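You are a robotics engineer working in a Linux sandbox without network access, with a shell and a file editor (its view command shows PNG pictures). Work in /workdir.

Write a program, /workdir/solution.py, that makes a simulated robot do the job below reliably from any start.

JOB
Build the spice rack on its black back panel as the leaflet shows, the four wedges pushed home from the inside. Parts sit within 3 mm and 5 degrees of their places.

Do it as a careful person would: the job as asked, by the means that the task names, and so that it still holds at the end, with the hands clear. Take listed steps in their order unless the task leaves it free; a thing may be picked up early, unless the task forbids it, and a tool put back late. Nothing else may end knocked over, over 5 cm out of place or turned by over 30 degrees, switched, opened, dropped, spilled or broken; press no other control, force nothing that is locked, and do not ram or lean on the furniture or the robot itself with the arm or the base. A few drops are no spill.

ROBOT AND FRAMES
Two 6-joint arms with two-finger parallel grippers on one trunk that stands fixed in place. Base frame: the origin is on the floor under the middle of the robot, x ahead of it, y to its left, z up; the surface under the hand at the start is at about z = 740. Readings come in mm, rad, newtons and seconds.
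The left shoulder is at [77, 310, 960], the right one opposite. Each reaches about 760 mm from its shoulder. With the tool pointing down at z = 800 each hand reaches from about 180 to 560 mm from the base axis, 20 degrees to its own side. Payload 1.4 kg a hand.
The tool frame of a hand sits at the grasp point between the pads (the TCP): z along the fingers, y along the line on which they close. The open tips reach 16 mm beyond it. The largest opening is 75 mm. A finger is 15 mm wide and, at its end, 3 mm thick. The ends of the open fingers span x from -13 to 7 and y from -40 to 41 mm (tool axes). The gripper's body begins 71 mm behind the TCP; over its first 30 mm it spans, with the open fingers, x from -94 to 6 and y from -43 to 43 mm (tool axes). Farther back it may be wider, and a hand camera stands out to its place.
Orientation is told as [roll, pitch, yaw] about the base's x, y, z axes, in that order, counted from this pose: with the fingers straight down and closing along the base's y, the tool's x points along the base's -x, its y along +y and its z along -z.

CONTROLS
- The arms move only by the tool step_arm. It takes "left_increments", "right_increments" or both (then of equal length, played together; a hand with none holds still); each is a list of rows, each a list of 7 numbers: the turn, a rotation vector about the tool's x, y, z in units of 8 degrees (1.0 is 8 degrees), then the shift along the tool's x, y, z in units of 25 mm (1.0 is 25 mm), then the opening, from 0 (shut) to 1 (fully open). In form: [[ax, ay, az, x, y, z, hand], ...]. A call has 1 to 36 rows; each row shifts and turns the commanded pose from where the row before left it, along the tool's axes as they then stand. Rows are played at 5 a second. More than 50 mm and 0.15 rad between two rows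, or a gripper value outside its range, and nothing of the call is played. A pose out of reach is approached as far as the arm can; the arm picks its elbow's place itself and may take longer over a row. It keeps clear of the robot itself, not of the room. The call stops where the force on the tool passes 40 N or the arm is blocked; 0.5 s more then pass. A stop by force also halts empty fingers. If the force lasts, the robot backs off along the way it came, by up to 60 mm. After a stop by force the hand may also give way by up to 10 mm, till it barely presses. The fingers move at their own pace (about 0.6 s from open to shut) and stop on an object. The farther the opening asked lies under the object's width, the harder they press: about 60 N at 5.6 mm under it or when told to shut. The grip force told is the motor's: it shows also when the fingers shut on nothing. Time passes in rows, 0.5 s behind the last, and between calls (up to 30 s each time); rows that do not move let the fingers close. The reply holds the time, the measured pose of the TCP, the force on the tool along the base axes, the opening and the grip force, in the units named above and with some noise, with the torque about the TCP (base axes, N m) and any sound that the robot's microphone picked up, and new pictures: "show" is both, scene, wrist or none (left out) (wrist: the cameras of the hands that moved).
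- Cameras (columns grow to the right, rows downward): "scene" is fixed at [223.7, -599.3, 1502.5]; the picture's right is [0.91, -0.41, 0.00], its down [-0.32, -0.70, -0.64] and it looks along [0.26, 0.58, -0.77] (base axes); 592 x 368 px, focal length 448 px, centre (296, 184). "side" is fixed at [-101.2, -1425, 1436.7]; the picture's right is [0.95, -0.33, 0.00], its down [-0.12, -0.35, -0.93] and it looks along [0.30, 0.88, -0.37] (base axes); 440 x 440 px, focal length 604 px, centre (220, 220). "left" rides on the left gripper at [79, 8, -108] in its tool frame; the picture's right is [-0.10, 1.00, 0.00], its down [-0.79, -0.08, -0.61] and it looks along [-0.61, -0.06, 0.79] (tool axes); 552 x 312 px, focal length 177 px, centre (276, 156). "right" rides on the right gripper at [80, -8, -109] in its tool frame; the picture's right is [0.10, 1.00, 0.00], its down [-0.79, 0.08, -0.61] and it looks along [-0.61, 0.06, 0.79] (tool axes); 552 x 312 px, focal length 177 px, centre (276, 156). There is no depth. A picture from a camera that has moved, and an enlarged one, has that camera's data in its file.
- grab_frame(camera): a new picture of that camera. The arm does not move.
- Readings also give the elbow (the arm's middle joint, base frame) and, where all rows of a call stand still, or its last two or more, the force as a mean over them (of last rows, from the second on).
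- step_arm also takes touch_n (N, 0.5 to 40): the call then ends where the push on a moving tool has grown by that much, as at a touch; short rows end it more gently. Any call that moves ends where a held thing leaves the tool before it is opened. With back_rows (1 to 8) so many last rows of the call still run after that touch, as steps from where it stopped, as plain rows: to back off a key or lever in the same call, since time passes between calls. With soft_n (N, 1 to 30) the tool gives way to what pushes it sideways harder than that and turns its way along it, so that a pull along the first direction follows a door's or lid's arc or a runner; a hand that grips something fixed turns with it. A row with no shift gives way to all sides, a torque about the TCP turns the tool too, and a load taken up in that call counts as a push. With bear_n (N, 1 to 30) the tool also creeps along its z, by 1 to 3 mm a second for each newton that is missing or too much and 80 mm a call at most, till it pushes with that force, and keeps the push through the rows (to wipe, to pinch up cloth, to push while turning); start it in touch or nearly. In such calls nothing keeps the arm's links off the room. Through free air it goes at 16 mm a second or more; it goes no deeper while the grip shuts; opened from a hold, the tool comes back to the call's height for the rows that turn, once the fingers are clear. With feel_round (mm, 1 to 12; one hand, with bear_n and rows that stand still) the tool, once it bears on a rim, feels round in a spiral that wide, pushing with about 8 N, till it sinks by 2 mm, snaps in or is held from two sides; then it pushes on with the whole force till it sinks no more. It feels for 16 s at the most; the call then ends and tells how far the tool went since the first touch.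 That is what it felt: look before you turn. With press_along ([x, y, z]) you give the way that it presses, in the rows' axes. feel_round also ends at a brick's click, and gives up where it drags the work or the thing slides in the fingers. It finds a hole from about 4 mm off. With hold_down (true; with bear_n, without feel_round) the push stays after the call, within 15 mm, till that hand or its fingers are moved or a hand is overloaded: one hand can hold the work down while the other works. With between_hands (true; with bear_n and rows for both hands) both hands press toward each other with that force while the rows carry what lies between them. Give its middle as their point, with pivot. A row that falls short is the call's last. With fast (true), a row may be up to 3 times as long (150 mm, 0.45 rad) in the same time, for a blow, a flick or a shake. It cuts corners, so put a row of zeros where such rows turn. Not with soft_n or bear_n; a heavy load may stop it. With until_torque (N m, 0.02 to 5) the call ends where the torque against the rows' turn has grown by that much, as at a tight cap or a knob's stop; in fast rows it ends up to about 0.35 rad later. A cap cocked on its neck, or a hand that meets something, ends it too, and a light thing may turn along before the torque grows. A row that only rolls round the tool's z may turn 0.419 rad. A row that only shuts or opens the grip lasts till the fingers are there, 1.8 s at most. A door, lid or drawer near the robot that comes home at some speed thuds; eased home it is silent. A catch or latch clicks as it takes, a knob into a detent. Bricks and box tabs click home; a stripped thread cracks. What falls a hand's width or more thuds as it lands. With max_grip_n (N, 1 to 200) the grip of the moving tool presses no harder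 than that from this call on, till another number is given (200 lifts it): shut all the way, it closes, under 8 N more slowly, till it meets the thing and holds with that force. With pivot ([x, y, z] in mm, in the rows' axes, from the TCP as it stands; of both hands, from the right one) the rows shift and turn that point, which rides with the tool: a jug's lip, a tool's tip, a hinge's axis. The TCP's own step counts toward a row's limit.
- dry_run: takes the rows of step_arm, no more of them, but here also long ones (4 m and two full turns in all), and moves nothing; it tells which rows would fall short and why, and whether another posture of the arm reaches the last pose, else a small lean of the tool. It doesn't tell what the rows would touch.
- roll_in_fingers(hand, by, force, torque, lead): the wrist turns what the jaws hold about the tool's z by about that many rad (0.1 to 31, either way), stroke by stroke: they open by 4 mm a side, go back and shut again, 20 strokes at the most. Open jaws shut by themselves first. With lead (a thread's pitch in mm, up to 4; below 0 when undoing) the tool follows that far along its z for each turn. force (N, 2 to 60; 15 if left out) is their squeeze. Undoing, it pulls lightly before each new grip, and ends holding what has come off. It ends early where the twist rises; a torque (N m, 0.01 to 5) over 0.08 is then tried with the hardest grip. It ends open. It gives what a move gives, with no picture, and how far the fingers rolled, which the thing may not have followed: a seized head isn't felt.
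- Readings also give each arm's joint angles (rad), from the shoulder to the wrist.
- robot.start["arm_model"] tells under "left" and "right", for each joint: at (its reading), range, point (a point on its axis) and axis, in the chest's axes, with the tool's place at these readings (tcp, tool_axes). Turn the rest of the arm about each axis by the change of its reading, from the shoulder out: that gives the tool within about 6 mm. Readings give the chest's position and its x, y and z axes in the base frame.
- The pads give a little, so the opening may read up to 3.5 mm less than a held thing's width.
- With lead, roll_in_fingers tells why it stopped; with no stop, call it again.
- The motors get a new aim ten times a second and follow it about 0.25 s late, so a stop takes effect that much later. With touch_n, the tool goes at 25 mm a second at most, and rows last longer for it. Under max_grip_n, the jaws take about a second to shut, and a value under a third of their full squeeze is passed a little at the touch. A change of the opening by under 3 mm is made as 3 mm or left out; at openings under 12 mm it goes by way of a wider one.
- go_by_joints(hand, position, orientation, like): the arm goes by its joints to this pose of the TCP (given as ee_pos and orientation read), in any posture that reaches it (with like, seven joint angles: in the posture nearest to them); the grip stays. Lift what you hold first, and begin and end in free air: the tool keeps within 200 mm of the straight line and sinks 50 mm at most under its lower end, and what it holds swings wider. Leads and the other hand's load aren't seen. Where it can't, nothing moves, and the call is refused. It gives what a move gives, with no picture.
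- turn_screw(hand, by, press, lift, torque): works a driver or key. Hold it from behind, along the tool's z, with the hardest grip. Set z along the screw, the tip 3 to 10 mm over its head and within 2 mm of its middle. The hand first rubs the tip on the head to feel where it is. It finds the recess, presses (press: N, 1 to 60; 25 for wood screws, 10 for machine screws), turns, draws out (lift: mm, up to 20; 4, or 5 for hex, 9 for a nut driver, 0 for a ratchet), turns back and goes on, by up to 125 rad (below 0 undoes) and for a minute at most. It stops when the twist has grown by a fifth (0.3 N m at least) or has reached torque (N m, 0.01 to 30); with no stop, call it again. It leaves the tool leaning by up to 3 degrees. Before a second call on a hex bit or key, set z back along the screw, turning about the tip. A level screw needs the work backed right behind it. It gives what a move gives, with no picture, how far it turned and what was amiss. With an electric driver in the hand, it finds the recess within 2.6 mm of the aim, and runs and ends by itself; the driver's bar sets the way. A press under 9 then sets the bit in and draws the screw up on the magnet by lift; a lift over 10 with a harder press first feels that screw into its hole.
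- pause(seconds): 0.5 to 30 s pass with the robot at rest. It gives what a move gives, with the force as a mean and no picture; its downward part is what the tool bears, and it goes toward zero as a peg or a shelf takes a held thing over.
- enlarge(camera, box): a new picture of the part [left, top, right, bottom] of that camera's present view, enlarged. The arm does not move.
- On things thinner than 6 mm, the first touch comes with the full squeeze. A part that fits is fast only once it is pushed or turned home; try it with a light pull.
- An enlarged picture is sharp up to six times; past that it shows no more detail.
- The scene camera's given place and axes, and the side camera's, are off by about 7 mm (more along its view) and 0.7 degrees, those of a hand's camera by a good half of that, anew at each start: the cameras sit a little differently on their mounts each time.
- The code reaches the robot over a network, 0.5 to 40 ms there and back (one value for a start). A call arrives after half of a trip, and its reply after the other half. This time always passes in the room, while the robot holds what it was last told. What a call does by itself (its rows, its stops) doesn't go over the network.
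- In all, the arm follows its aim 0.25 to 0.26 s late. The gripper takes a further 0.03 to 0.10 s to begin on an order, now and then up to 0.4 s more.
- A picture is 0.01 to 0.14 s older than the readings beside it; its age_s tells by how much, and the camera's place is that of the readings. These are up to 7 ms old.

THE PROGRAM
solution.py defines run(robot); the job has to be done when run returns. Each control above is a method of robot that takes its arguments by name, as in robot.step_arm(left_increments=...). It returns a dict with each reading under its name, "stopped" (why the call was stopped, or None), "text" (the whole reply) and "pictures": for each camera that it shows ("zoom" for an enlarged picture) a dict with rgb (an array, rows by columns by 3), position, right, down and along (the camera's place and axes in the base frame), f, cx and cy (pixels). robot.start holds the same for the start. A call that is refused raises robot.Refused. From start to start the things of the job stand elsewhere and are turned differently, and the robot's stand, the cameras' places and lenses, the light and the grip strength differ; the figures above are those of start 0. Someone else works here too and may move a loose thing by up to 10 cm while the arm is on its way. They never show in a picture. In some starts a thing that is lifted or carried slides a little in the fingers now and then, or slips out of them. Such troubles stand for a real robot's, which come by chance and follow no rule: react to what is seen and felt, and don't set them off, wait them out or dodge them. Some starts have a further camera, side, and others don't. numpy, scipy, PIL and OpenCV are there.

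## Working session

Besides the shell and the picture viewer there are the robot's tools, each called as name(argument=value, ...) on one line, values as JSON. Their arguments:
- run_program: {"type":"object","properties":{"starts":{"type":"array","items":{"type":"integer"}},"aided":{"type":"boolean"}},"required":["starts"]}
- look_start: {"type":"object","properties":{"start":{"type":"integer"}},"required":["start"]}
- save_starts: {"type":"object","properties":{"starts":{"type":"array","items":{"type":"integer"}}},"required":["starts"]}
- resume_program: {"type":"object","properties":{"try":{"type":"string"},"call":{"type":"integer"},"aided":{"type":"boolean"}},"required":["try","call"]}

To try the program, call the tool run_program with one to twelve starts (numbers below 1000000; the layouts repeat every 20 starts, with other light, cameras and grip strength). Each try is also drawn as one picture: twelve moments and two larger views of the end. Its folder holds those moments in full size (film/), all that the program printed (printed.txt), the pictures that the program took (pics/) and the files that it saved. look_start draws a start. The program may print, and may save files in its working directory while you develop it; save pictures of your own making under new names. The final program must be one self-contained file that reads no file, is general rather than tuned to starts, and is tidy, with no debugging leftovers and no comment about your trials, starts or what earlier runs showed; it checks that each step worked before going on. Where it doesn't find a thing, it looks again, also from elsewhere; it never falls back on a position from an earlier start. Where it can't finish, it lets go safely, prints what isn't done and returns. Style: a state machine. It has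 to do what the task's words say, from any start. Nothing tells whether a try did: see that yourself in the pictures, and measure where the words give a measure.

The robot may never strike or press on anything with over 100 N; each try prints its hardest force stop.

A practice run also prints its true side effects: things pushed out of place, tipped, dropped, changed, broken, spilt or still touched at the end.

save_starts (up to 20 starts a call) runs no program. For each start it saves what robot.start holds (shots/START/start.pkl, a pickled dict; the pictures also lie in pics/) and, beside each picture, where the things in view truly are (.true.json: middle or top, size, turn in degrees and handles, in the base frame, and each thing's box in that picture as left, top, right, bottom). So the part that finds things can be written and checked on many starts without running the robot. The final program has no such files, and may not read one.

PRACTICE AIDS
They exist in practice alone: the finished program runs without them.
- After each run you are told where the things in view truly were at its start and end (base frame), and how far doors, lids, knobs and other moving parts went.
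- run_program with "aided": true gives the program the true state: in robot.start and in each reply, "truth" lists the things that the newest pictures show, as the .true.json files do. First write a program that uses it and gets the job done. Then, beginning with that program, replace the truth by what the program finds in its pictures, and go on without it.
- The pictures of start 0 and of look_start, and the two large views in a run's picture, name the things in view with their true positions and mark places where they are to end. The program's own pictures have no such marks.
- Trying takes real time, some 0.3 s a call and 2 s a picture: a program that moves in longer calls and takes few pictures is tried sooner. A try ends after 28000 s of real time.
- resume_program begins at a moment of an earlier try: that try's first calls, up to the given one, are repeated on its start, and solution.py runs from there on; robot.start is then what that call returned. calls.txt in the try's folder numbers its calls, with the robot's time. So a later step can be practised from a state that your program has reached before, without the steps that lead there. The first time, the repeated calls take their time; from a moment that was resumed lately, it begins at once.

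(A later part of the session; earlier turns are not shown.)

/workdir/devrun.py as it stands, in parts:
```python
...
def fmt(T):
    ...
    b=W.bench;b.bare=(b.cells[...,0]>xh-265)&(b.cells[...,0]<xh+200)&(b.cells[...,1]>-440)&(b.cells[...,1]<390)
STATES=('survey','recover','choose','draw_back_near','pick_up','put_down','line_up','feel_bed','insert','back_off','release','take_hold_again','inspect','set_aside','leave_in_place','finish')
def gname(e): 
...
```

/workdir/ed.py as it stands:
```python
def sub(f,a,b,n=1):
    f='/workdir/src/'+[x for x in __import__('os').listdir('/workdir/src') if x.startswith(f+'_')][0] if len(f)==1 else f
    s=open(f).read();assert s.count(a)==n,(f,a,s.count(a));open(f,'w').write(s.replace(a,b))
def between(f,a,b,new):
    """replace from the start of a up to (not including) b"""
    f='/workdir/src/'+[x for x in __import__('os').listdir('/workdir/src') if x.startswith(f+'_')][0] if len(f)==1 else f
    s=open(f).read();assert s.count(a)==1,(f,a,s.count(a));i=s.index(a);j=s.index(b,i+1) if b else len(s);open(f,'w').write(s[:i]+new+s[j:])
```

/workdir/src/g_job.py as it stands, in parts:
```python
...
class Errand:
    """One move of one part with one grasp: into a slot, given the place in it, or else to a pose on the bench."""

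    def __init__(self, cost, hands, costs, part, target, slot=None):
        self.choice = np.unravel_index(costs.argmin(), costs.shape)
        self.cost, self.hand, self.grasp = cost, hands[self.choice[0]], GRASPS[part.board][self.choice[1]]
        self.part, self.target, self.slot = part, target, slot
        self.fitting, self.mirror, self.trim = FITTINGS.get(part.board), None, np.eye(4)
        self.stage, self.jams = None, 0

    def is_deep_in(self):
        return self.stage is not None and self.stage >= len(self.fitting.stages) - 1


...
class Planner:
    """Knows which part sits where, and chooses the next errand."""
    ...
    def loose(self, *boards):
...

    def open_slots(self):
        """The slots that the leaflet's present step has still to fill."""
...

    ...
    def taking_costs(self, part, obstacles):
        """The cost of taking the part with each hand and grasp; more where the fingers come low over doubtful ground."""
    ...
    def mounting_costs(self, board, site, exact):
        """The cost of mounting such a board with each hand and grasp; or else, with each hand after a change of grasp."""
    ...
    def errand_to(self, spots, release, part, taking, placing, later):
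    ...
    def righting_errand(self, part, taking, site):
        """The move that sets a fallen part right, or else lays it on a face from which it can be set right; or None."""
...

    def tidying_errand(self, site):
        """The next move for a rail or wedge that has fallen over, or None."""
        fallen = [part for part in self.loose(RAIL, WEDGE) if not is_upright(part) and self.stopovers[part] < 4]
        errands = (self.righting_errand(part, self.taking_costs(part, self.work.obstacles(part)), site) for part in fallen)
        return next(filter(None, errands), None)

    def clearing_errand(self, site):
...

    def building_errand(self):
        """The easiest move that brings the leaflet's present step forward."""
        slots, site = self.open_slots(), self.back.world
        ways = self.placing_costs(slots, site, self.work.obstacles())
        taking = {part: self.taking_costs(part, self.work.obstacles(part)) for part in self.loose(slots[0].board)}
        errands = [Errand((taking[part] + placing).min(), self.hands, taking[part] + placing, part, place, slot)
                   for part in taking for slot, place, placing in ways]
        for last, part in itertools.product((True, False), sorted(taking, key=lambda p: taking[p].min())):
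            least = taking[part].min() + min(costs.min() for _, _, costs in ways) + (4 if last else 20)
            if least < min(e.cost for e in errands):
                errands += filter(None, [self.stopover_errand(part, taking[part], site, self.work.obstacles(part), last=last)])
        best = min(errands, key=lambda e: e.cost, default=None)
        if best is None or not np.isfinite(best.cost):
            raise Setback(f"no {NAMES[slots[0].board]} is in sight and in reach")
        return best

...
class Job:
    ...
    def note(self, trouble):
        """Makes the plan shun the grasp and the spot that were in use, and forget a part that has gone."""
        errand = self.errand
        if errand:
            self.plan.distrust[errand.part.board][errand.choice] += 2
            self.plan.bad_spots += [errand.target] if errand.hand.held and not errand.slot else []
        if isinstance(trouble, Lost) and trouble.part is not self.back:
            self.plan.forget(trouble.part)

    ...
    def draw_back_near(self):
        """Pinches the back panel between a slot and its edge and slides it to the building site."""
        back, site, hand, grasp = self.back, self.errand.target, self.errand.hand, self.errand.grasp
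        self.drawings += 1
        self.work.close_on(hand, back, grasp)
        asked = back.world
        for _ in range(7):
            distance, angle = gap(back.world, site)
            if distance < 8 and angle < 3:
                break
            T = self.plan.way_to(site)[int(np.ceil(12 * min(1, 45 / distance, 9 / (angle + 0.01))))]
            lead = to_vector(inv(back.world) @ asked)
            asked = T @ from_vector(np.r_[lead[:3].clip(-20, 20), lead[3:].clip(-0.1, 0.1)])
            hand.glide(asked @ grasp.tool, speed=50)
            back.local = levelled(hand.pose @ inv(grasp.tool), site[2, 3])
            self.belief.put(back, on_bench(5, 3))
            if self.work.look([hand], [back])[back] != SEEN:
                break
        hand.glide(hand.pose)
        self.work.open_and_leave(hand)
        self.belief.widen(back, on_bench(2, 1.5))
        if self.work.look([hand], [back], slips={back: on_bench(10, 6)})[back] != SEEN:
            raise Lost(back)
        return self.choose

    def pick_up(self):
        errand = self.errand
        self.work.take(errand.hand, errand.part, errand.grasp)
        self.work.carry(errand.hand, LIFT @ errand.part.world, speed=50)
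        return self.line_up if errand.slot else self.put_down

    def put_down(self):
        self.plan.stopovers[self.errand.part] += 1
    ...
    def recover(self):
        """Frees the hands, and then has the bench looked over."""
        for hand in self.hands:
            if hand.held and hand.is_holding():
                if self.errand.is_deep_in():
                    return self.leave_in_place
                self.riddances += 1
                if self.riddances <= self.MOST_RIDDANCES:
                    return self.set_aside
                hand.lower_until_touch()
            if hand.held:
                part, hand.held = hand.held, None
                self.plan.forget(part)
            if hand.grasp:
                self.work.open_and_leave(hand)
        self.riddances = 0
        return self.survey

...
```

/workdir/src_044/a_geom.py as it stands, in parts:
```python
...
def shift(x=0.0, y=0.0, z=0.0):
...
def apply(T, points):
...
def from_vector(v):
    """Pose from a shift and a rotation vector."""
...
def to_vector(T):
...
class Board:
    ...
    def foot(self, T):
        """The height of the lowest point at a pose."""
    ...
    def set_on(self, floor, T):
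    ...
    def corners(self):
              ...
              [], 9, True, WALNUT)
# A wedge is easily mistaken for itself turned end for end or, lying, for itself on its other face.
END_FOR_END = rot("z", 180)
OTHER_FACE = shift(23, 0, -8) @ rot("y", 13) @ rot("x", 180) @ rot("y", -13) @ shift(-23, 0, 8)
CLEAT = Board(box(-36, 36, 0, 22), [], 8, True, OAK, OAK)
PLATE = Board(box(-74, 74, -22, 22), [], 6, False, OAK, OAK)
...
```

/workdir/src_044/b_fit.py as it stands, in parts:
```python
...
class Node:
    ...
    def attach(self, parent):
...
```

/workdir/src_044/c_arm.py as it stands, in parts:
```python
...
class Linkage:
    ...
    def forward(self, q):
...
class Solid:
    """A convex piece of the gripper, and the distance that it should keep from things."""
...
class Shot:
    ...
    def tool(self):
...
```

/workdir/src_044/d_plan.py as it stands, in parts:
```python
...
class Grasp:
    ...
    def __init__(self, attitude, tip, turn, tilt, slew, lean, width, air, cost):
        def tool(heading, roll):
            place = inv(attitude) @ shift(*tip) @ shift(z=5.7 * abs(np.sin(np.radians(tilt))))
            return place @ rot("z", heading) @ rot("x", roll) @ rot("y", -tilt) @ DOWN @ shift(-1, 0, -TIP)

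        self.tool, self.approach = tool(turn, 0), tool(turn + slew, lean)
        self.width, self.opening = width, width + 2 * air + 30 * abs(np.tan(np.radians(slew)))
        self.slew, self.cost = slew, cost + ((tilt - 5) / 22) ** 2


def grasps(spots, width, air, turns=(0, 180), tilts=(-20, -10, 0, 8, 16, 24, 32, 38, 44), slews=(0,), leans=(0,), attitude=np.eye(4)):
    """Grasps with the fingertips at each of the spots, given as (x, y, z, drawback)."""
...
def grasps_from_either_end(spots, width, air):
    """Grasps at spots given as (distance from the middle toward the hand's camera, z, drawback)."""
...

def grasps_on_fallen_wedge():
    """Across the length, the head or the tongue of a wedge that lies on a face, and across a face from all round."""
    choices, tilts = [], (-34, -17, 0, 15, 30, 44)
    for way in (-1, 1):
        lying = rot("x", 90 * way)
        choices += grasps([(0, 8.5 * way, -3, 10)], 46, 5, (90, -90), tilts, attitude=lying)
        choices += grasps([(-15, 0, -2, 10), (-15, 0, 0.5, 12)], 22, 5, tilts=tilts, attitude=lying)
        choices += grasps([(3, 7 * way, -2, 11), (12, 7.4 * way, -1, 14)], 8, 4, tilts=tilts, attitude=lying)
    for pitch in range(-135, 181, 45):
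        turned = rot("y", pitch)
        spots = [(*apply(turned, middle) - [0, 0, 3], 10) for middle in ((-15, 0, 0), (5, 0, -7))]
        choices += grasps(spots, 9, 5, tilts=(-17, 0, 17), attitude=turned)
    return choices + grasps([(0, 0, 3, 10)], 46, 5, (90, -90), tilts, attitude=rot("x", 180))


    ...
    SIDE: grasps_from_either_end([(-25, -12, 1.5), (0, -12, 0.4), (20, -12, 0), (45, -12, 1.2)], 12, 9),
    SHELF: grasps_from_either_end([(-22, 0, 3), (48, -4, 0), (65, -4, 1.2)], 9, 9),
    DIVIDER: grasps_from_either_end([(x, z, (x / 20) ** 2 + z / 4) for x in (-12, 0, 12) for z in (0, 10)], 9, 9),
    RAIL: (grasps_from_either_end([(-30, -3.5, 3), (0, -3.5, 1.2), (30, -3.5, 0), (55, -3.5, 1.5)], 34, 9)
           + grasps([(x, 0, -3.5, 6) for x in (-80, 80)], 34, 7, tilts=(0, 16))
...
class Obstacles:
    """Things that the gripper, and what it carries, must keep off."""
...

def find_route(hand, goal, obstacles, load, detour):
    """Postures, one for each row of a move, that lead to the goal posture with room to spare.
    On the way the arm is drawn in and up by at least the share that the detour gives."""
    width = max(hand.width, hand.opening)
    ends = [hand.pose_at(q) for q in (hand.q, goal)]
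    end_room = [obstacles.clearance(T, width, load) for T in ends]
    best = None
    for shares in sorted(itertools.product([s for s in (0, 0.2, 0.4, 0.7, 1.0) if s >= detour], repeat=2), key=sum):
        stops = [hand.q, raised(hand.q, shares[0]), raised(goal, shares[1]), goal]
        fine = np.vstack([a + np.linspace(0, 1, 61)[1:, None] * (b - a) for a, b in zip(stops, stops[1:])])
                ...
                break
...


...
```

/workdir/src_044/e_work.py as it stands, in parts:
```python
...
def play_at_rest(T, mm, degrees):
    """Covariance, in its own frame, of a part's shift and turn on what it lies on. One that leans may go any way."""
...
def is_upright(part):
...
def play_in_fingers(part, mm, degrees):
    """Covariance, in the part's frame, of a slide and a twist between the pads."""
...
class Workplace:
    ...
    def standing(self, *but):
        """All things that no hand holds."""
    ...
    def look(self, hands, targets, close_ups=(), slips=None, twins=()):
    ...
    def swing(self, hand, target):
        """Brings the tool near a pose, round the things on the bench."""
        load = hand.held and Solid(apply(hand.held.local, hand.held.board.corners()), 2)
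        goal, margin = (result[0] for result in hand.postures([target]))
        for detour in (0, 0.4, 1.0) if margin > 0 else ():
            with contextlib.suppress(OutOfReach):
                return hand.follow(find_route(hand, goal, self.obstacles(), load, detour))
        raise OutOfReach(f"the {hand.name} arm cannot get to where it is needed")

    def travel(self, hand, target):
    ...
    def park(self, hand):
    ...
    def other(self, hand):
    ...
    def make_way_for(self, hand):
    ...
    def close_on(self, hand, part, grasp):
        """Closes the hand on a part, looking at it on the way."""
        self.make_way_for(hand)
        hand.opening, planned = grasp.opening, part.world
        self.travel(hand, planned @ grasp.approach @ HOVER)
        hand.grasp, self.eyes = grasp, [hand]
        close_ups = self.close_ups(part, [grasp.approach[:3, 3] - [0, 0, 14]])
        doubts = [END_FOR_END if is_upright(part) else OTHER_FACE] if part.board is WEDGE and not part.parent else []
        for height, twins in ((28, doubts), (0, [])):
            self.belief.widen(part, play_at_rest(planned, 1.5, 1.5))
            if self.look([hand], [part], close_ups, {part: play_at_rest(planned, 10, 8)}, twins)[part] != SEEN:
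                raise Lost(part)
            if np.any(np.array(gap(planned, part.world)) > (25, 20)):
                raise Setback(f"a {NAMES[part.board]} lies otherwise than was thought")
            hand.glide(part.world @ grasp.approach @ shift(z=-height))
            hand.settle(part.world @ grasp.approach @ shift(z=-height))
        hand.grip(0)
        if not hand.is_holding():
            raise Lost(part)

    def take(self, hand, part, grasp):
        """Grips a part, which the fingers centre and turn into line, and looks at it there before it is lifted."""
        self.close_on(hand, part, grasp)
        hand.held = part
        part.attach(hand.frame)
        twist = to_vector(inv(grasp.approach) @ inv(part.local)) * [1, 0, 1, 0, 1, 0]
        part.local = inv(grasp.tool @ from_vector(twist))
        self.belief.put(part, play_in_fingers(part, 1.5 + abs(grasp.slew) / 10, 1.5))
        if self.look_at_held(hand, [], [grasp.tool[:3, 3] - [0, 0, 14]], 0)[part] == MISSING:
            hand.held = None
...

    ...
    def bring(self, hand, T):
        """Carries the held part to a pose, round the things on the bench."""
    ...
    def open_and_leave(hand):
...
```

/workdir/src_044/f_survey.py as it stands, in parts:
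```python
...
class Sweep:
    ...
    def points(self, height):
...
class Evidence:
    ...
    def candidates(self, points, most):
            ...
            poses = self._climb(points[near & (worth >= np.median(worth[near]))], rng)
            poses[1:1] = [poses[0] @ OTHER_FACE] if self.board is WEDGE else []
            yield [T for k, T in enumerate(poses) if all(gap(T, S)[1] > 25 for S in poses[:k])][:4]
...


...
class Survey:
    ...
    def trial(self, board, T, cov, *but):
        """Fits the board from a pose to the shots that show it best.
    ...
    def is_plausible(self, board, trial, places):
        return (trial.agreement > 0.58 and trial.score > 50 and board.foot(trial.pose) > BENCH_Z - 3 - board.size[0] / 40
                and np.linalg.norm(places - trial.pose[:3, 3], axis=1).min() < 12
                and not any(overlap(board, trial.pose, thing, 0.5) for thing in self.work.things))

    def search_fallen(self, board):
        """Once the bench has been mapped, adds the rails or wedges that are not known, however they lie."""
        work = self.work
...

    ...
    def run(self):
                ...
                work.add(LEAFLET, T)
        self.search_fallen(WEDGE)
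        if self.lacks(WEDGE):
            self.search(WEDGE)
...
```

```bash
cd /workdir; export OMP_NUM_THREADS=1 OPENBLAS_NUM_THREADS=1; grep -n "OTHER_FACE\|END_FOR_END" src/*.py; python3 - <<'EOF'
from ed import *
sub('a','''# A wedge is easily mistaken for itself turned end for end or, lying, for itself on its other face.
END_FOR_END = rot("z", 180)
OTHER_FACE = shift(23, 0, -8) @ rot("y", 13) @ rot("x", 180) @ rot("y", -13) @ shift(-23, 0, 8)
''','''# A standing wedge is easily mistaken for itself turned end for end, and a fallen part for itself on its other face.
END_FOR_END = {WEDGE: [rot("z", 180)]}
OTHER_FACE = {WEDGE: [shift(23, 0, -8) @ rot("y", 13) @ rot("x", 180) @ rot("y", -13) @ shift(-23, 0, 8)],
              SHELF: [rot("x", 180)], DIVIDER: [rot("x", 180)]}
''')
sub('f','''poses[1:1] = [poses[0] @ OTHER_FACE] if self.board is WEDGE else []''','''poses[1:1] = [poses[0] @ turn for turn in OTHER_FACE.get(self.board, ())]''')
sub('f','''return (trial.agreement > 0.58 and trial.score > 50 and board.foot(trial.pose) > BENCH_Z - 3 - board.size[0] / 40
''','''return (trial.agreement > self.FAIR[board] + 0.03 and trial.score > 50
                and board.foot(trial.pose) > BENCH_Z - 3 - board.size[0] / 40
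''')
sub('f',"adds the rails or wedges that are not known, however they lie","adds the parts of this kind that are not known, however they lie")
sub('f','''        self.search_fallen(WEDGE)
''','''        for board in (SHELF, DIVIDER, WEDGE):
            self.search_fallen(board)
''')
# grasps
sub('d','''        self.tool, self.approach = tool(turn, 0), tool(turn + slew, lean)
''','''        self.tool, self.approach, self.along = tool(turn, 0), tool(turn + slew, lean), apply(inv(attitude), tip)[0]
''')
sub('d','''def grasps_on_fallen_wedge():''','''def grasps_on_fallen_strip(distances):
    """Across the width of a shelf or the divider that lies on a face, at these distances from its middle."""
    spots = [(way * x, 0, z, cost + x / 100) for way in (-1, 1) for x in distances for z, cost in ((-3.5, 10), (0, 13))]
    return [grasp for roll in (-90, 90) for grasp in grasps(spots, 60, 7, tilts=(-16, 0, 16, 32), attitude=rot("x", roll))]


def grasps_on_fallen_wedge():''')
sub('d','''    SHELF: grasps_from_either_end([(-22, 0, 3), (48, -4, 0), (65, -4, 1.2)], 9, 9),
    DIVIDER: grasps_from_either_end([(x, z, (x / 20) ** 2 + z / 4) for x in (-12, 0, 12) for z in (0, 10)], 9, 9),
''','''    SHELF: grasps_from_either_end([(-22, 0, 3), (48, -4, 0), (65, -4, 1.2)], 9, 9) + grasps_on_fallen_strip((35, 70)),
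    DIVIDER: (grasps_from_either_end([(x, z, (x / 20) ** 2 + z / 4) for x in (-24, -12, 0, 12, 24) for z in (0, 10)], 9, 9)
              + grasps_on_fallen_strip([30])),
''')
# workplace
sub('e','''        load = hand.held and Solid(apply(hand.held.local, hand.held.board.corners()), 2)
''','''        load = hand.held and Solid(apply(hand.held.local, hand.held.board.corners()), 2)
        obstacles = Obstacles([t for t in self.things if t is not hand.held], self.clutter)
''')
sub('e',"find_route(hand, goal, self.obstacles(), load, detour)","find_route(hand, goal, obstacles, load, detour)")
sub('e','''        """Closes the hand on a part, looking at it on the way."""
        self.make_way_for(hand)
        hand.opening, planned = grasp.opening, part.world
        self.travel(hand, planned @ grasp.approach @ HOVER)
        hand.grasp, self.eyes = grasp, [hand]
        close_ups = self.close_ups(part, [grasp.approach[:3, 3] - [0, 0, 14]])
        doubts = [END_FOR_END if is_upright(part) else OTHER_FACE] if part.board is WEDGE and not part.parent else []
''','''        """Closes the hand on a part, looking at it on the way; together with the other hand, if that holds it."""
        hand.opening, planned = grasp.opening, part.world
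        self.travel(hand, planned @ grasp.approach @ HOVER)
        hand.grasp, self.eyes = grasp, [hand] + [giver for giver in self.hands if giver.held]
        close_ups = self.close_ups(part, [grasp.approach[:3, 3] - [0, 0, 14]])
        doubts = [] if part.parent else (END_FOR_END if is_upright(part) else OTHER_FACE).get(part.board, [])
''')
sub('e',"if self.look([hand], [part], close_ups, {part: play_at_rest(planned, 10, 8)}, twins)","if self.look(self.eyes, [part], close_ups, {part: play_at_rest(planned, 10, 8)}, twins)")
sub('e','''        """Grips a part, which the fingers centre and turn into line, and looks at it there before it is lifted."""
        self.close_on(hand, part, grasp)
        hand.held = part
        part.attach(hand.frame)
        twist = to_vector(inv(grasp.approach) @ inv(part.local)) * [1, 0, 1, 0, 1, 0]
        part.local = inv(grasp.tool @ from_vector(twist))
        self.belief.put(part, play_in_fingers(part, 1.5 + abs(grasp.slew) / 10, 1.5))
''','''        self.make_way_for(hand)
        self.close_on(hand, part, grasp)
        self.take_over(hand, part)

    def take_over(self, hand, part):
        """Notes that the closed fingers have centred a part and turned it into line, has the other hand leave it,
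        and looks at it there before it is lifted."""
        hand.held, grasp, giver = part, hand.grasp, self.other(hand)
        part.attach(hand.frame)
        twist = to_vector(inv(grasp.approach) @ inv(part.local)) * [1, 0, 1, 0, 1, 0]
        part.local = inv(grasp.tool @ from_vector(twist))
        self.belief.put(part, play_in_fingers(part, 1.5 + abs(grasp.slew) / 10, 1.5))
        if giver.held:
            giver.held, self.eyes = None, [hand]
            self.open_and_leave(giver)
            self.park(giver)
''')
# job
sub('g','''    """One move of one part with one grasp: into a slot, given the place in it, or else to a pose on the bench."""
''','''    """One move of one part with one grasp: into a slot, given the place in it; to a pose on the bench;
    or to a pose in the air, where the other hand takes it with one of the grasps that are left to it."""
''')
sub('g','''        self.stage, self.jams = None, 0

    def is_deep_in''','''        self.stage, self.jams, self.grasps_left = None, 0, None

    def is_deep_in''')
sub('g','''    def tidying_errand(self, site):
        """The next move for a rail or wedge that has fallen over, or None."""
        fallen = [part for part in self.loose(RAIL, WEDGE) if not is_upright(part) and self.stopovers[part] < 4]
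        errands = (self.righting_errand(part, self.taking_costs(part, self.work.obstacles(part)), site) for part in fallen)
        return next(filter(None, errands), None)
''','''    def passing_errand(self, part, taking, site):
        """The move that holds a fallen shelf or divider up by one half, leaning toward the other hand; or None."""
        board, errands = part.board, []
        placing = np.minimum(self.mounting_costs(board, site, True), self.mounting_costs(board, site, False) + 6)

        def allowed(hand, half, makeshift):
            return np.array([[0 if h is hand and half * g.along > 20 and (g.cost >= MAKESHIFT) == makeshift else np.inf
                              for g in GRASPS[board]] for h in self.hands])

        for hand, half, turn in itertools.product(self.hands, (-1, 1), (0, 180)):
            spots = [(shift(x, y, 940) @ rot("z", heading) @ rot("x", 45 * hand.side) @ rot("z", turn), abs(heading) / 30)
                     for x in (340, 400, 460) for y in (-50, 0, 50) for heading in (-40, -20, 0, 20, 40)]
            left = allowed(self.work.other(hand), -half, False)
            errand = self.errand_to(spots, np.eye(4), part, taking + allowed(hand, half, True), placing + left, self.work.obstacles(part))
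            if errand:
                errand.grasps_left = left
                errands.append(errand)
        return min(errands, key=lambda errand: errand.cost, default=None)

    def tidying_errand(self, site):
        """The next move for a part that has fallen over, or None. A shelf or the divider waits for its turn."""
        for part in self.loose(RAIL, WEDGE, self.open_slots()[0].board):
            if not is_upright(part) and self.stopovers[part] < 4:
                plan = self.righting_errand if part.board in RIGHTED else self.passing_errand
                errand = plan(part, self.taking_costs(part, self.work.obstacles(part)), site)
                if errand:
                    return errand
        return None
''')
sub('g','''    def building_errand(self):
        """The easiest move that brings the leaflet's present step forward."""
''','''    def onward_errand(self, errand):
        """The other hand's move with the part that this errand holds up."""
        part = errand.part
        return self.building_errand({part: self.taking_costs(part, self.work.obstacles(part)) + errand.grasps_left})

    def building_errand(self, taking=None):
        """The easiest move that brings the leaflet's present step forward, with any loose part or with those
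        for which the costs of taking are given."""
''')
sub('g','''        taking = {part: self.taking_costs(part, self.work.obstacles(part)) for part in self.loose(slots[0].board)}''','''        taking = taking or {part: self.taking_costs(part, self.work.obstacles(part)) for part in self.loose(slots[0].board)}''')
sub('g','''        if isinstance(trouble, Lost) and trouble.part is not self.back:''','''        if isinstance(trouble, Lost) and trouble.part in self.work.standing(self.back):''')
sub('g','''        self.work.close_on(hand, back, grasp)
''','''        self.work.make_way_for(hand)
        self.work.close_on(hand, back, grasp)
''')
sub('g','''        return self.line_up if errand.slot else self.put_down

    def put_down(self):''','''        return self.delivery()

    def delivery(self):
        """The state that takes the held part to where its errand ends."""
        errand = self.errand
        return self.line_up if errand.slot else self.put_down if errand.grasps_left is None else self.pass_on

    def pass_on(self):
        """Holds a fallen part up, half upright, for the other hand to take as it has to be held."""
        errand = self.errand
        self.plan.stopovers[errand.part] += 1
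        self.work.bring(errand.hand, errand.target)
        onward = self.plan.onward_errand(errand)
        self.work.close_on(onward.hand, errand.part, onward.grasp)
        self.errand = onward
        self.work.take_over(onward.hand, errand.part)
        return self.delivery()

    def put_down(self):''')
sub('g','''            return self.line_up if errand.slot else self.put_down
        self.put_down()''','''            return self.delivery()
        self.put_down()''')
sub('g','''        """Frees the hands, and then has the bench looked over."""
        for hand in self.hands:''','''        """Frees the hands, an empty one first, and then has the bench looked over."""
        for hand in sorted(self.hands, key=lambda hand: hand.held is not None):''')
EOF
sed -i "s/'leave_in_place','finish')/'leave_in_place','finish','pass_on')/" devrun.py; cat mock2.py
```

```text
src/a_geom.py:243:END_FOR_END = rot("z", 180)
src/a_geom.py:244:OTHER_FACE = shift(23, 0, -8) @ rot("y", 13) @ rot("x", 180) @ rot("y", -13) @ shift(-23, 0, 8)
src/e_work.py:199:        doubts = [END_FOR_END if is_upright(part) else OTHER_FACE] if part.board is WEDGE and not part.parent else []
src/f_survey.py:195:            poses[1:1] = [poses[0] @ OTHER_FACE] if self.board is WEDGE else []
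"""Kinematic stand-in for catching Python errors; pictures are blank."""
from devrun import *
from lib0 import R2ori
class Mock:
    class Refused(Exception): pass
    def __init__(s,n):
        s.start=pickle.load(open(f'/workdir/shots/{n%20}/start.pkl','rb'));s.r=dict(s.start);s.L={};s.C={};s.mt={};s.t=0;s.widths=lambda h:0
        for h in('left','right'):
            s.L[h]=M.Linkage(s.start['arm_model'][h],M.shift(0,0,960));s.C[h]=s.L[h].tool.copy();s.mt[h]=M.inv(s.C[h])@camT(s.start['pictures'][h])
    def step_arm(s,show=None,left_increments=None,right_increments=None,**k):
        for h,rows in(('left',left_increments),('right',right_increments)):
            if not rows: continue
            assert len(rows)<=36
            for r in rows:
                r=np.array(r);assert 0<=r[6]<=1 and np.linalg.norm(r[3:6])<=2 and np.linalg.norm(r[:3])*np.radians(8)<=.15,r
                s.C[h]=s.C[h]@M.from_vector(np.r_[r[3:6]*25,np.radians(r[:3]*8)])
            q,ok=s.L[h].solve(s.C[h][None])
            if not ok[0] or s.L[h].margin(q[0])<-.1: print('MOCK out of reach',h,fmt(s.C[h]),q)
            s.t+=.2*len(rows)+.5
            s.r.update({h+'_ee_pos':list(s.C[h][:3,3]),h+'_orientation':list(R2ori(s.C[h][:3,:3])),h+'_joint angles':list(np.insert(q[0],2,0)),h+'_width':max(r[6]*75,s.widths(h)),'text':'','stopped':None,'time_s':s.t})
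        return dict(s.r)
    def pause(s,seconds): return dict(s.r)
    def grab_frame(s,camera):
        p=dict(s.start['pictures'][camera])
        if camera in s.C:
            T=s.C[camera]@s.mt[camera];p.update(position=T[:3,3],right=T[:3,0],down=T[:3,1],along=T[:3,2])
        return {'pictures':{camera:p}}
    def enlarge(s,camera,box): return {'pictures':{'zoom':s.grab_frame(camera)['pictures'][camera]}}
if __name__=='__main__':
    import io
    def study(W,shots,targets,close_ups=(),slips=None,turns=0):
        for s in shots: v=s.view();[v.box_round(c()) for c in close_ups]
        return {t:SEEN for t in targets}
    M.Workplace.study=study;M.Workplace.find_mount=lambda W,h:True
    M.Workplace.touch_down=lambda W,h,T:W.carry(h,T)
    rf=M.Hand._reading_for;M.Hand._reading_for=lambda h,t,p=None:rf(h,t)
    def survey(J):
        W=J.work;J.surveys+=1
        if J.surveys==1: seed_truth(W,n,0,0);seed_fixtures(W,n);W.back=W.all(BACK)[0]
        return J.choose
    Job.survey=survey;wa=M.Workplace.watch;out=[]
    def watch(W,*a):
        r=wa(W,*a);out.append('' if len(r)==2 else 'NOWATCH');return r
    M.Workplace.watch=watch;ch=Job.choose
    def choose(J):
        r=ch(J);e=J.errand
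        if e: out.append('%s%s%s%.0f'%(e.hand.name[0].upper(),name(e.part)[:2],'' if e.slot else '>(%d,%d,%d)'%(*e.target[:2,3],yaw_of(e.target)),e.cost)+('t%.0f'%-np.degrees(np.arcsin(e.grasp.tool[2,0])))+('s%d'%e.grasp.slew if e.grasp.slew else ''))
        return r
    Job.choose=choose
    import inj;inj.inject(int(sys.argv[1]),8)
    for n in map(int,sys.argv[1:]):
        m=Mock(n);J=Job(m);t=time.time();out.clear()
        m.widths=lambda h:(lambda g:g.width if g else 0)(J.hands[h=='right'].grasp)
        J.run();print(n,'%.0fs'%(time.time()-t),' '.join(filter(None,out)),flush=True)
```

```bash
cd /workdir; export OMP_NUM_THREADS=1 OPENBLAS_NUM_THREADS=1; python3 - <<'EOF'
s=open('mock.py').read()
s=s.replace("""    def choose(J):
        r=ch(J);e=J.errand
""","""    done=set()
    def choose(J):
        sl=J.plan.open_slots()
        if sl and sl[0].board is RAIL: return None
        if sl and sl[0].board in (SHELF,DIVIDER) and (n,sl[0]) not in done:
            done.add((n,sl[0]));b=sl[0].board;p=J.plan.loose(b)[0];rng=np.random.default_rng(n+len(done));W=J.work;T0=p.world
            for _ in range(500):
                T=shift(*rng.normal(0,40,2),0)@shift(*T0[:2,3])@rot('z',rng.normal(0,25))@rot('x',rng.choice([-90,90]))
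                T=b.set_on(BENCH_Z,T);ob=W.obstacles(p);loc=apply(inv(T),ob.points)
                near=ob.points[(np.abs(loc[:,[0,2]])<b.size[[0,2]]/2+2).all(1)]
                top=max(BENCH_Z,near[:,2].max(initial=0))
                if top<BENCH_Z+30: break
            p.local=b.set_on(top,T);out.append('FELL'+fmt(p.local))
        t=time.time();r=ch(J);e=J.errand
        if e and e.grasps_left is not None: out.append('[%.0fs %s %s]'%(time.time()-t,gname(e),fmt(e.target)))
""").replace("    Job.choose=choose\n","""    Job.choose=choose;oe=Planner.onward_errand
    def onward(P,e):
        r=oe(P,e);out.append('{%s %.1f %s}'%(gname(r),r.cost,'SLOT' if r.slot else fmt(r.target)));return r
    Planner.onward_errand=onward
""")
open('mock3.py','w').write(s)
EOF
(python3 mock3.py 3 11 10 > v/a.txt 2>&1 & python3 mock3.py 2 8 14 > v/b.txt 2>&1; wait); cat v/a.txt v/b.txt | sed 's/FELL/\n   FELL/g'
```

```text
Not done: 2 x rail, 4 x wedge
3 45s Lra>(296,244,59)5t8 Rba>(402,-28,-89)2t10 Lsi1t8 Lsi3t24 
   FELL(423.1 -199.8 772.5 | 90.0 0.0 -2.8) [4s right shelf u-35 turn0 tilt0 (340.0 50.0 940.0 | 45.0 0.0 160.0)] Rsh>(340,50,160)20t0 {left shelf u48 turn180 tilt8 0.9 SLOT} 
   FELL(417.9 -323.0 753.5 | 90.0 0.0 -6.2) [3s right shelf u-35 turn0 tilt0 (340.0 50.0 940.0 | 45.0 0.0 160.0)] Rsh>(340,50,160)17t0 {left shelf u48 turn180 tilt8 1.1 SLOT} 
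   FELL(492.1 336.1 772.5 | 90.0 -0.0 -63.8) [4s left divider u30 turn0 tilt0 (340.0 -50.0 940.0 | 45.0 0.0 0.0)] Ldi>(340,-50,0)17t0 {right divider u-24 turn0 tilt8 3.8 SLOT}
Not done: 2 x rail, 4 x wedge
11 36s Lra>(440,344,180)4t8 Rra>(272,204,-90)5t16 Rba>(376,-80,-89)2t10 Lsi1t8 Lsi5t32 
   FELL(478.4 -256.9 772.5 | 90.0 0.0 5.4) [3s right shelf u-35 turn0 tilt0 (340.0 50.0 940.0 | 45.0 0.0 160.0)] Rsh>(340,50,160)16t0 {left shelf u48 turn180 tilt8 0.9 SLOT} 
   FELL(476.2 -294.8 772.5 | 90.0 0.0 26.0) [2s right shelf u-70 turn0 tilt0 (340.0 -50.0 940.0 | 45.0 0.0 140.0)] Rsh>(340,-50,140)17t0 {left shelf u48 turn180 tilt8 1.8 SLOT} 
   FELL(544.1 228.5 772.5 | 90.0 0.0 -13.5) [3s left divider u-30 turn0 tilt0 (340.0 50.0 940.0 | 45.0 0.0 -20.0)] Ldi>(340,50,-19)23t0 {right divider u24 turn180 tilt0 4.7 SLOT}
Not done: 2 x rail, 4 x wedge
10 32s Rra>(360,-408,180)18t0 Lsi1t8 Lsi2t16 
   FELL(444.1 -201.5 772.5 | 90.0 0.0 -13.5) [3s right shelf u-35 turn0 tilt0 (340.0 50.0 940.0 | 45.0 0.0 160.0)] Rsh>(340,50,160)19t0 {left shelf u48 turn180 tilt8 0.9 SLOT} 
   FELL(382.7 -315.2 772.5 | -90.0 0.0 16.8) [3s right shelf u35 turn-0 tilt0 (340.0 50.0 940.0 | -45.0 0.0 0.0)] Rsh>(340,50,0)17t0 {left shelf u-48 turn0 tilt8 0.9 SLOT} 
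   FELL(385.2 304.8 772.5 | 90.0 0.0 10.4) [4s left divider u30 turn0 tilt0 (340.0 -50.0 940.0 | 45.0 0.0 0.0)] Ldi>(340,-50,0)20t0 {right divider u-24 turn0 tilt8 3.8 SLOT}
Not done: 2 x rail, 4 x wedge
2 50s Lra>(544,348,0)5t8 Rra>(544,-368,15)5t8 Rba>(402,-28,89)3t20 Lsi>(304,232,75)5t8 Lsi1t8 Lsi>(268,-40,-90)5t8 Rsi1t8 
   FELL(581.6 -317.2 753.5 | 90.0 0.0 10.5) Rsh1t8 [1s right shelf u-70 turn0 tilt0 (340.0 -50.0 940.0 | 45.0 0.0 140.0)] Rsh>(340,-50,140)28t0 {left shelf u65 turn180 tilt8 7.5 SLOT} 
   FELL(473.9 258.0 772.5 | 90.0 0.0 41.6) [4s left divider u30 turn0 tilt0 (340.0 -50.0 940.0 | 45.0 0.0 0.0)] Ldi>(340,-50,0)20t0 {right divider u-24 turn0 tilt8 3.8 SLOT}
Setback: no divider is in sight and in reach
Setback: no divider is in sight and in reach
Not done: 1 x divider, 2 x rail, 4 x wedge
8 42s Rra>(340,244,-120)6t32 Rra>(336,-296,119)5t16 Rba>(402,-28,-89)2t10 Lsi1t8 Lsi3t24 
   FELL(496.1 -187.8 772.5 | -90.0 0.0 -3.4) Rsh1t8 
   FELL(560.9 -236.0 772.5 | -90.0 0.0 -15.7) [3s right shelf u-70 turn-0 tilt0 (340.0 -50.0 940.0 | -45.0 0.0 20.0)] Rsh>(340,-50,19)22t0 {left shelf u48 turn180 tilt0 4.0 SLOT} 
   FELL(573.1 141.9 772.5 | 90.0 0.0 24.0)
Not done: 2 x rail, 4 x wedge
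14 28s Rra>(452,-388,0)4t8 Rba>(402,-28,-89)2t10 Lsi1t8 Lsi3t24 
   FELL(476.0 -334.1 753.5 | -90.0 0.0 -10.6) [3s right shelf u35 turn-0 tilt0 (340.0 50.0 940.0 | -45.0 0.0 0.0)] Rsh>(340,50,0)17t0 {left shelf u-48 turn0 tilt8 0.8 SLOT} 
   FELL(448.1 -302.0 772.5 | -90.0 0.0 -20.1) [2s right shelf u70 turn-0 tilt0 (340.0 50.0 940.0 | -45.0 0.0 0.0)] Rsh>(340,50,0)15t0 {left shelf u-48 turn0 tilt8 1.0 SLOT} 
   FELL(394.1 216.8 772.5 | -90.0 0.0 -32.6) [2s left divider u-30 turn-0 tilt0 (340.0 -50.0 940.0 | -45.0 0.0 -160.0)] Ldi>(340,-50,-160)19t0 {right divider u24 turn180 tilt8 3.9 SLOT}
```

```bash
cd /workdir; ls; cat exp6.py; cat whole.py; wc -l src/*.py
```

```text
__pycache__
build.py
dev.py
devrun.py
e1.py
e10.py
e11.py
e12.py
e13.py
e14.py
e15.py
e16.py
e2.py
e3.py
e4.py
e5.py
e6.py
e7.py
e8.py
e9.py
ed.py
exp1.py
exp2.py
exp3.py
exp4.py
exp5.py
exp6.py
exp7.py
exp8.py
fallback_034.py
fallen.py
fd.py
final.py
fing.py
fing2.py
geo.py
inj.py
job0.py
kcal.pkl
kcal.py
kcal2.py
kin.py
lay.py
lib0.py
mock.py
mock2.py
mock3.py
pics
plan_all.py
rect.py
relook.py
runs
sd.py
sheet.py
shots
show.py
solution.py
src
src_030
src_031
src_032
src_034
src_039
src_040
src_042
src_043
src_044
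start0
sv.py
t1.py
t10.py
t11.py
t12.py
t13.py
t14.py
t15.py
t16.py
t17.py
t18.py
t19.py
t2.py
t20.py
t21.py
t22.py
t23.py
t24.py
t25.py
t26.py
t27.py
t28.py
t29.py
t3.py
t30.py
t31.py
t32.py
t33.py
t34.py
t35.py
t36.py
t37.py
t38.py
t39.py
t4.py
t40.py
t41.py
t42.py
t43.py
t44.py
t45.py
t46.py
t47.py
t48.py
t49.py
t5.py
t6.py
t7.py
t8.py
t9.py
v
whole.py
import sys;sys.path.insert(0,'/workdir')
from devrun import *
def run(robot):
    rng=np.random.default_rng(start_no());left=[rng.integers(0,4)];fo=Hand.follow
    def follow(h,route):
        if h.held and h.held.board is WEDGE:
            left[0]-=1
            if left[0]==-1:
                k=rng.integers(1,max(2,min(len(route),34)-1));rows=[];h.aim=h.read
                for i,reading in enumerate(h.linkage.forward(route)[:min(36,k+3)]):
                    step=to_vector(inv(h.aim)@reading);h.aim=reading
                    rows.append([*np.degrees(step[3:])/8,*step[:3]/25,0 if i<k else (h.grasp.width+8)/75])
                print('\nDROP row',k,'of',len(route),'at',(h.pose_at(route[min(k,len(route)-1)])@h.held.local)[:3,3].round())
                h._read(h.robot.step_arm(**{h.name+'_increments':np.round(rows,5).tolist()},show='none'));h.aim=h.read;h.grip(0)
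                raise Setback('forced slip')
        return fo(h,route)
    Hand.follow=follow
    sr=Survey.run;N=[0]
    def srun(S):
        N[0]+=1
        if 1<N[0]<5:
            with open(f'S{N[0]}.pkl','wb') as f: pickler(f,S.work.robot).dump(S)
        return sr(S)
    Survey.run=srun
    def tweak(J): J.MOST_SETBACKS=6
    whole(robot,tweak)
import sys;sys.path.insert(0,'/workdir')
from devrun import *
def run(robot): whole(robot)
   250 src/a_geom.py
   313 src/b_fit.py
   363 src/c_arm.py
   281 src/d_plan.py
   299 src/e_work.py
   414 src/f_survey.py
   721 src/g_job.py
  2641 total
```

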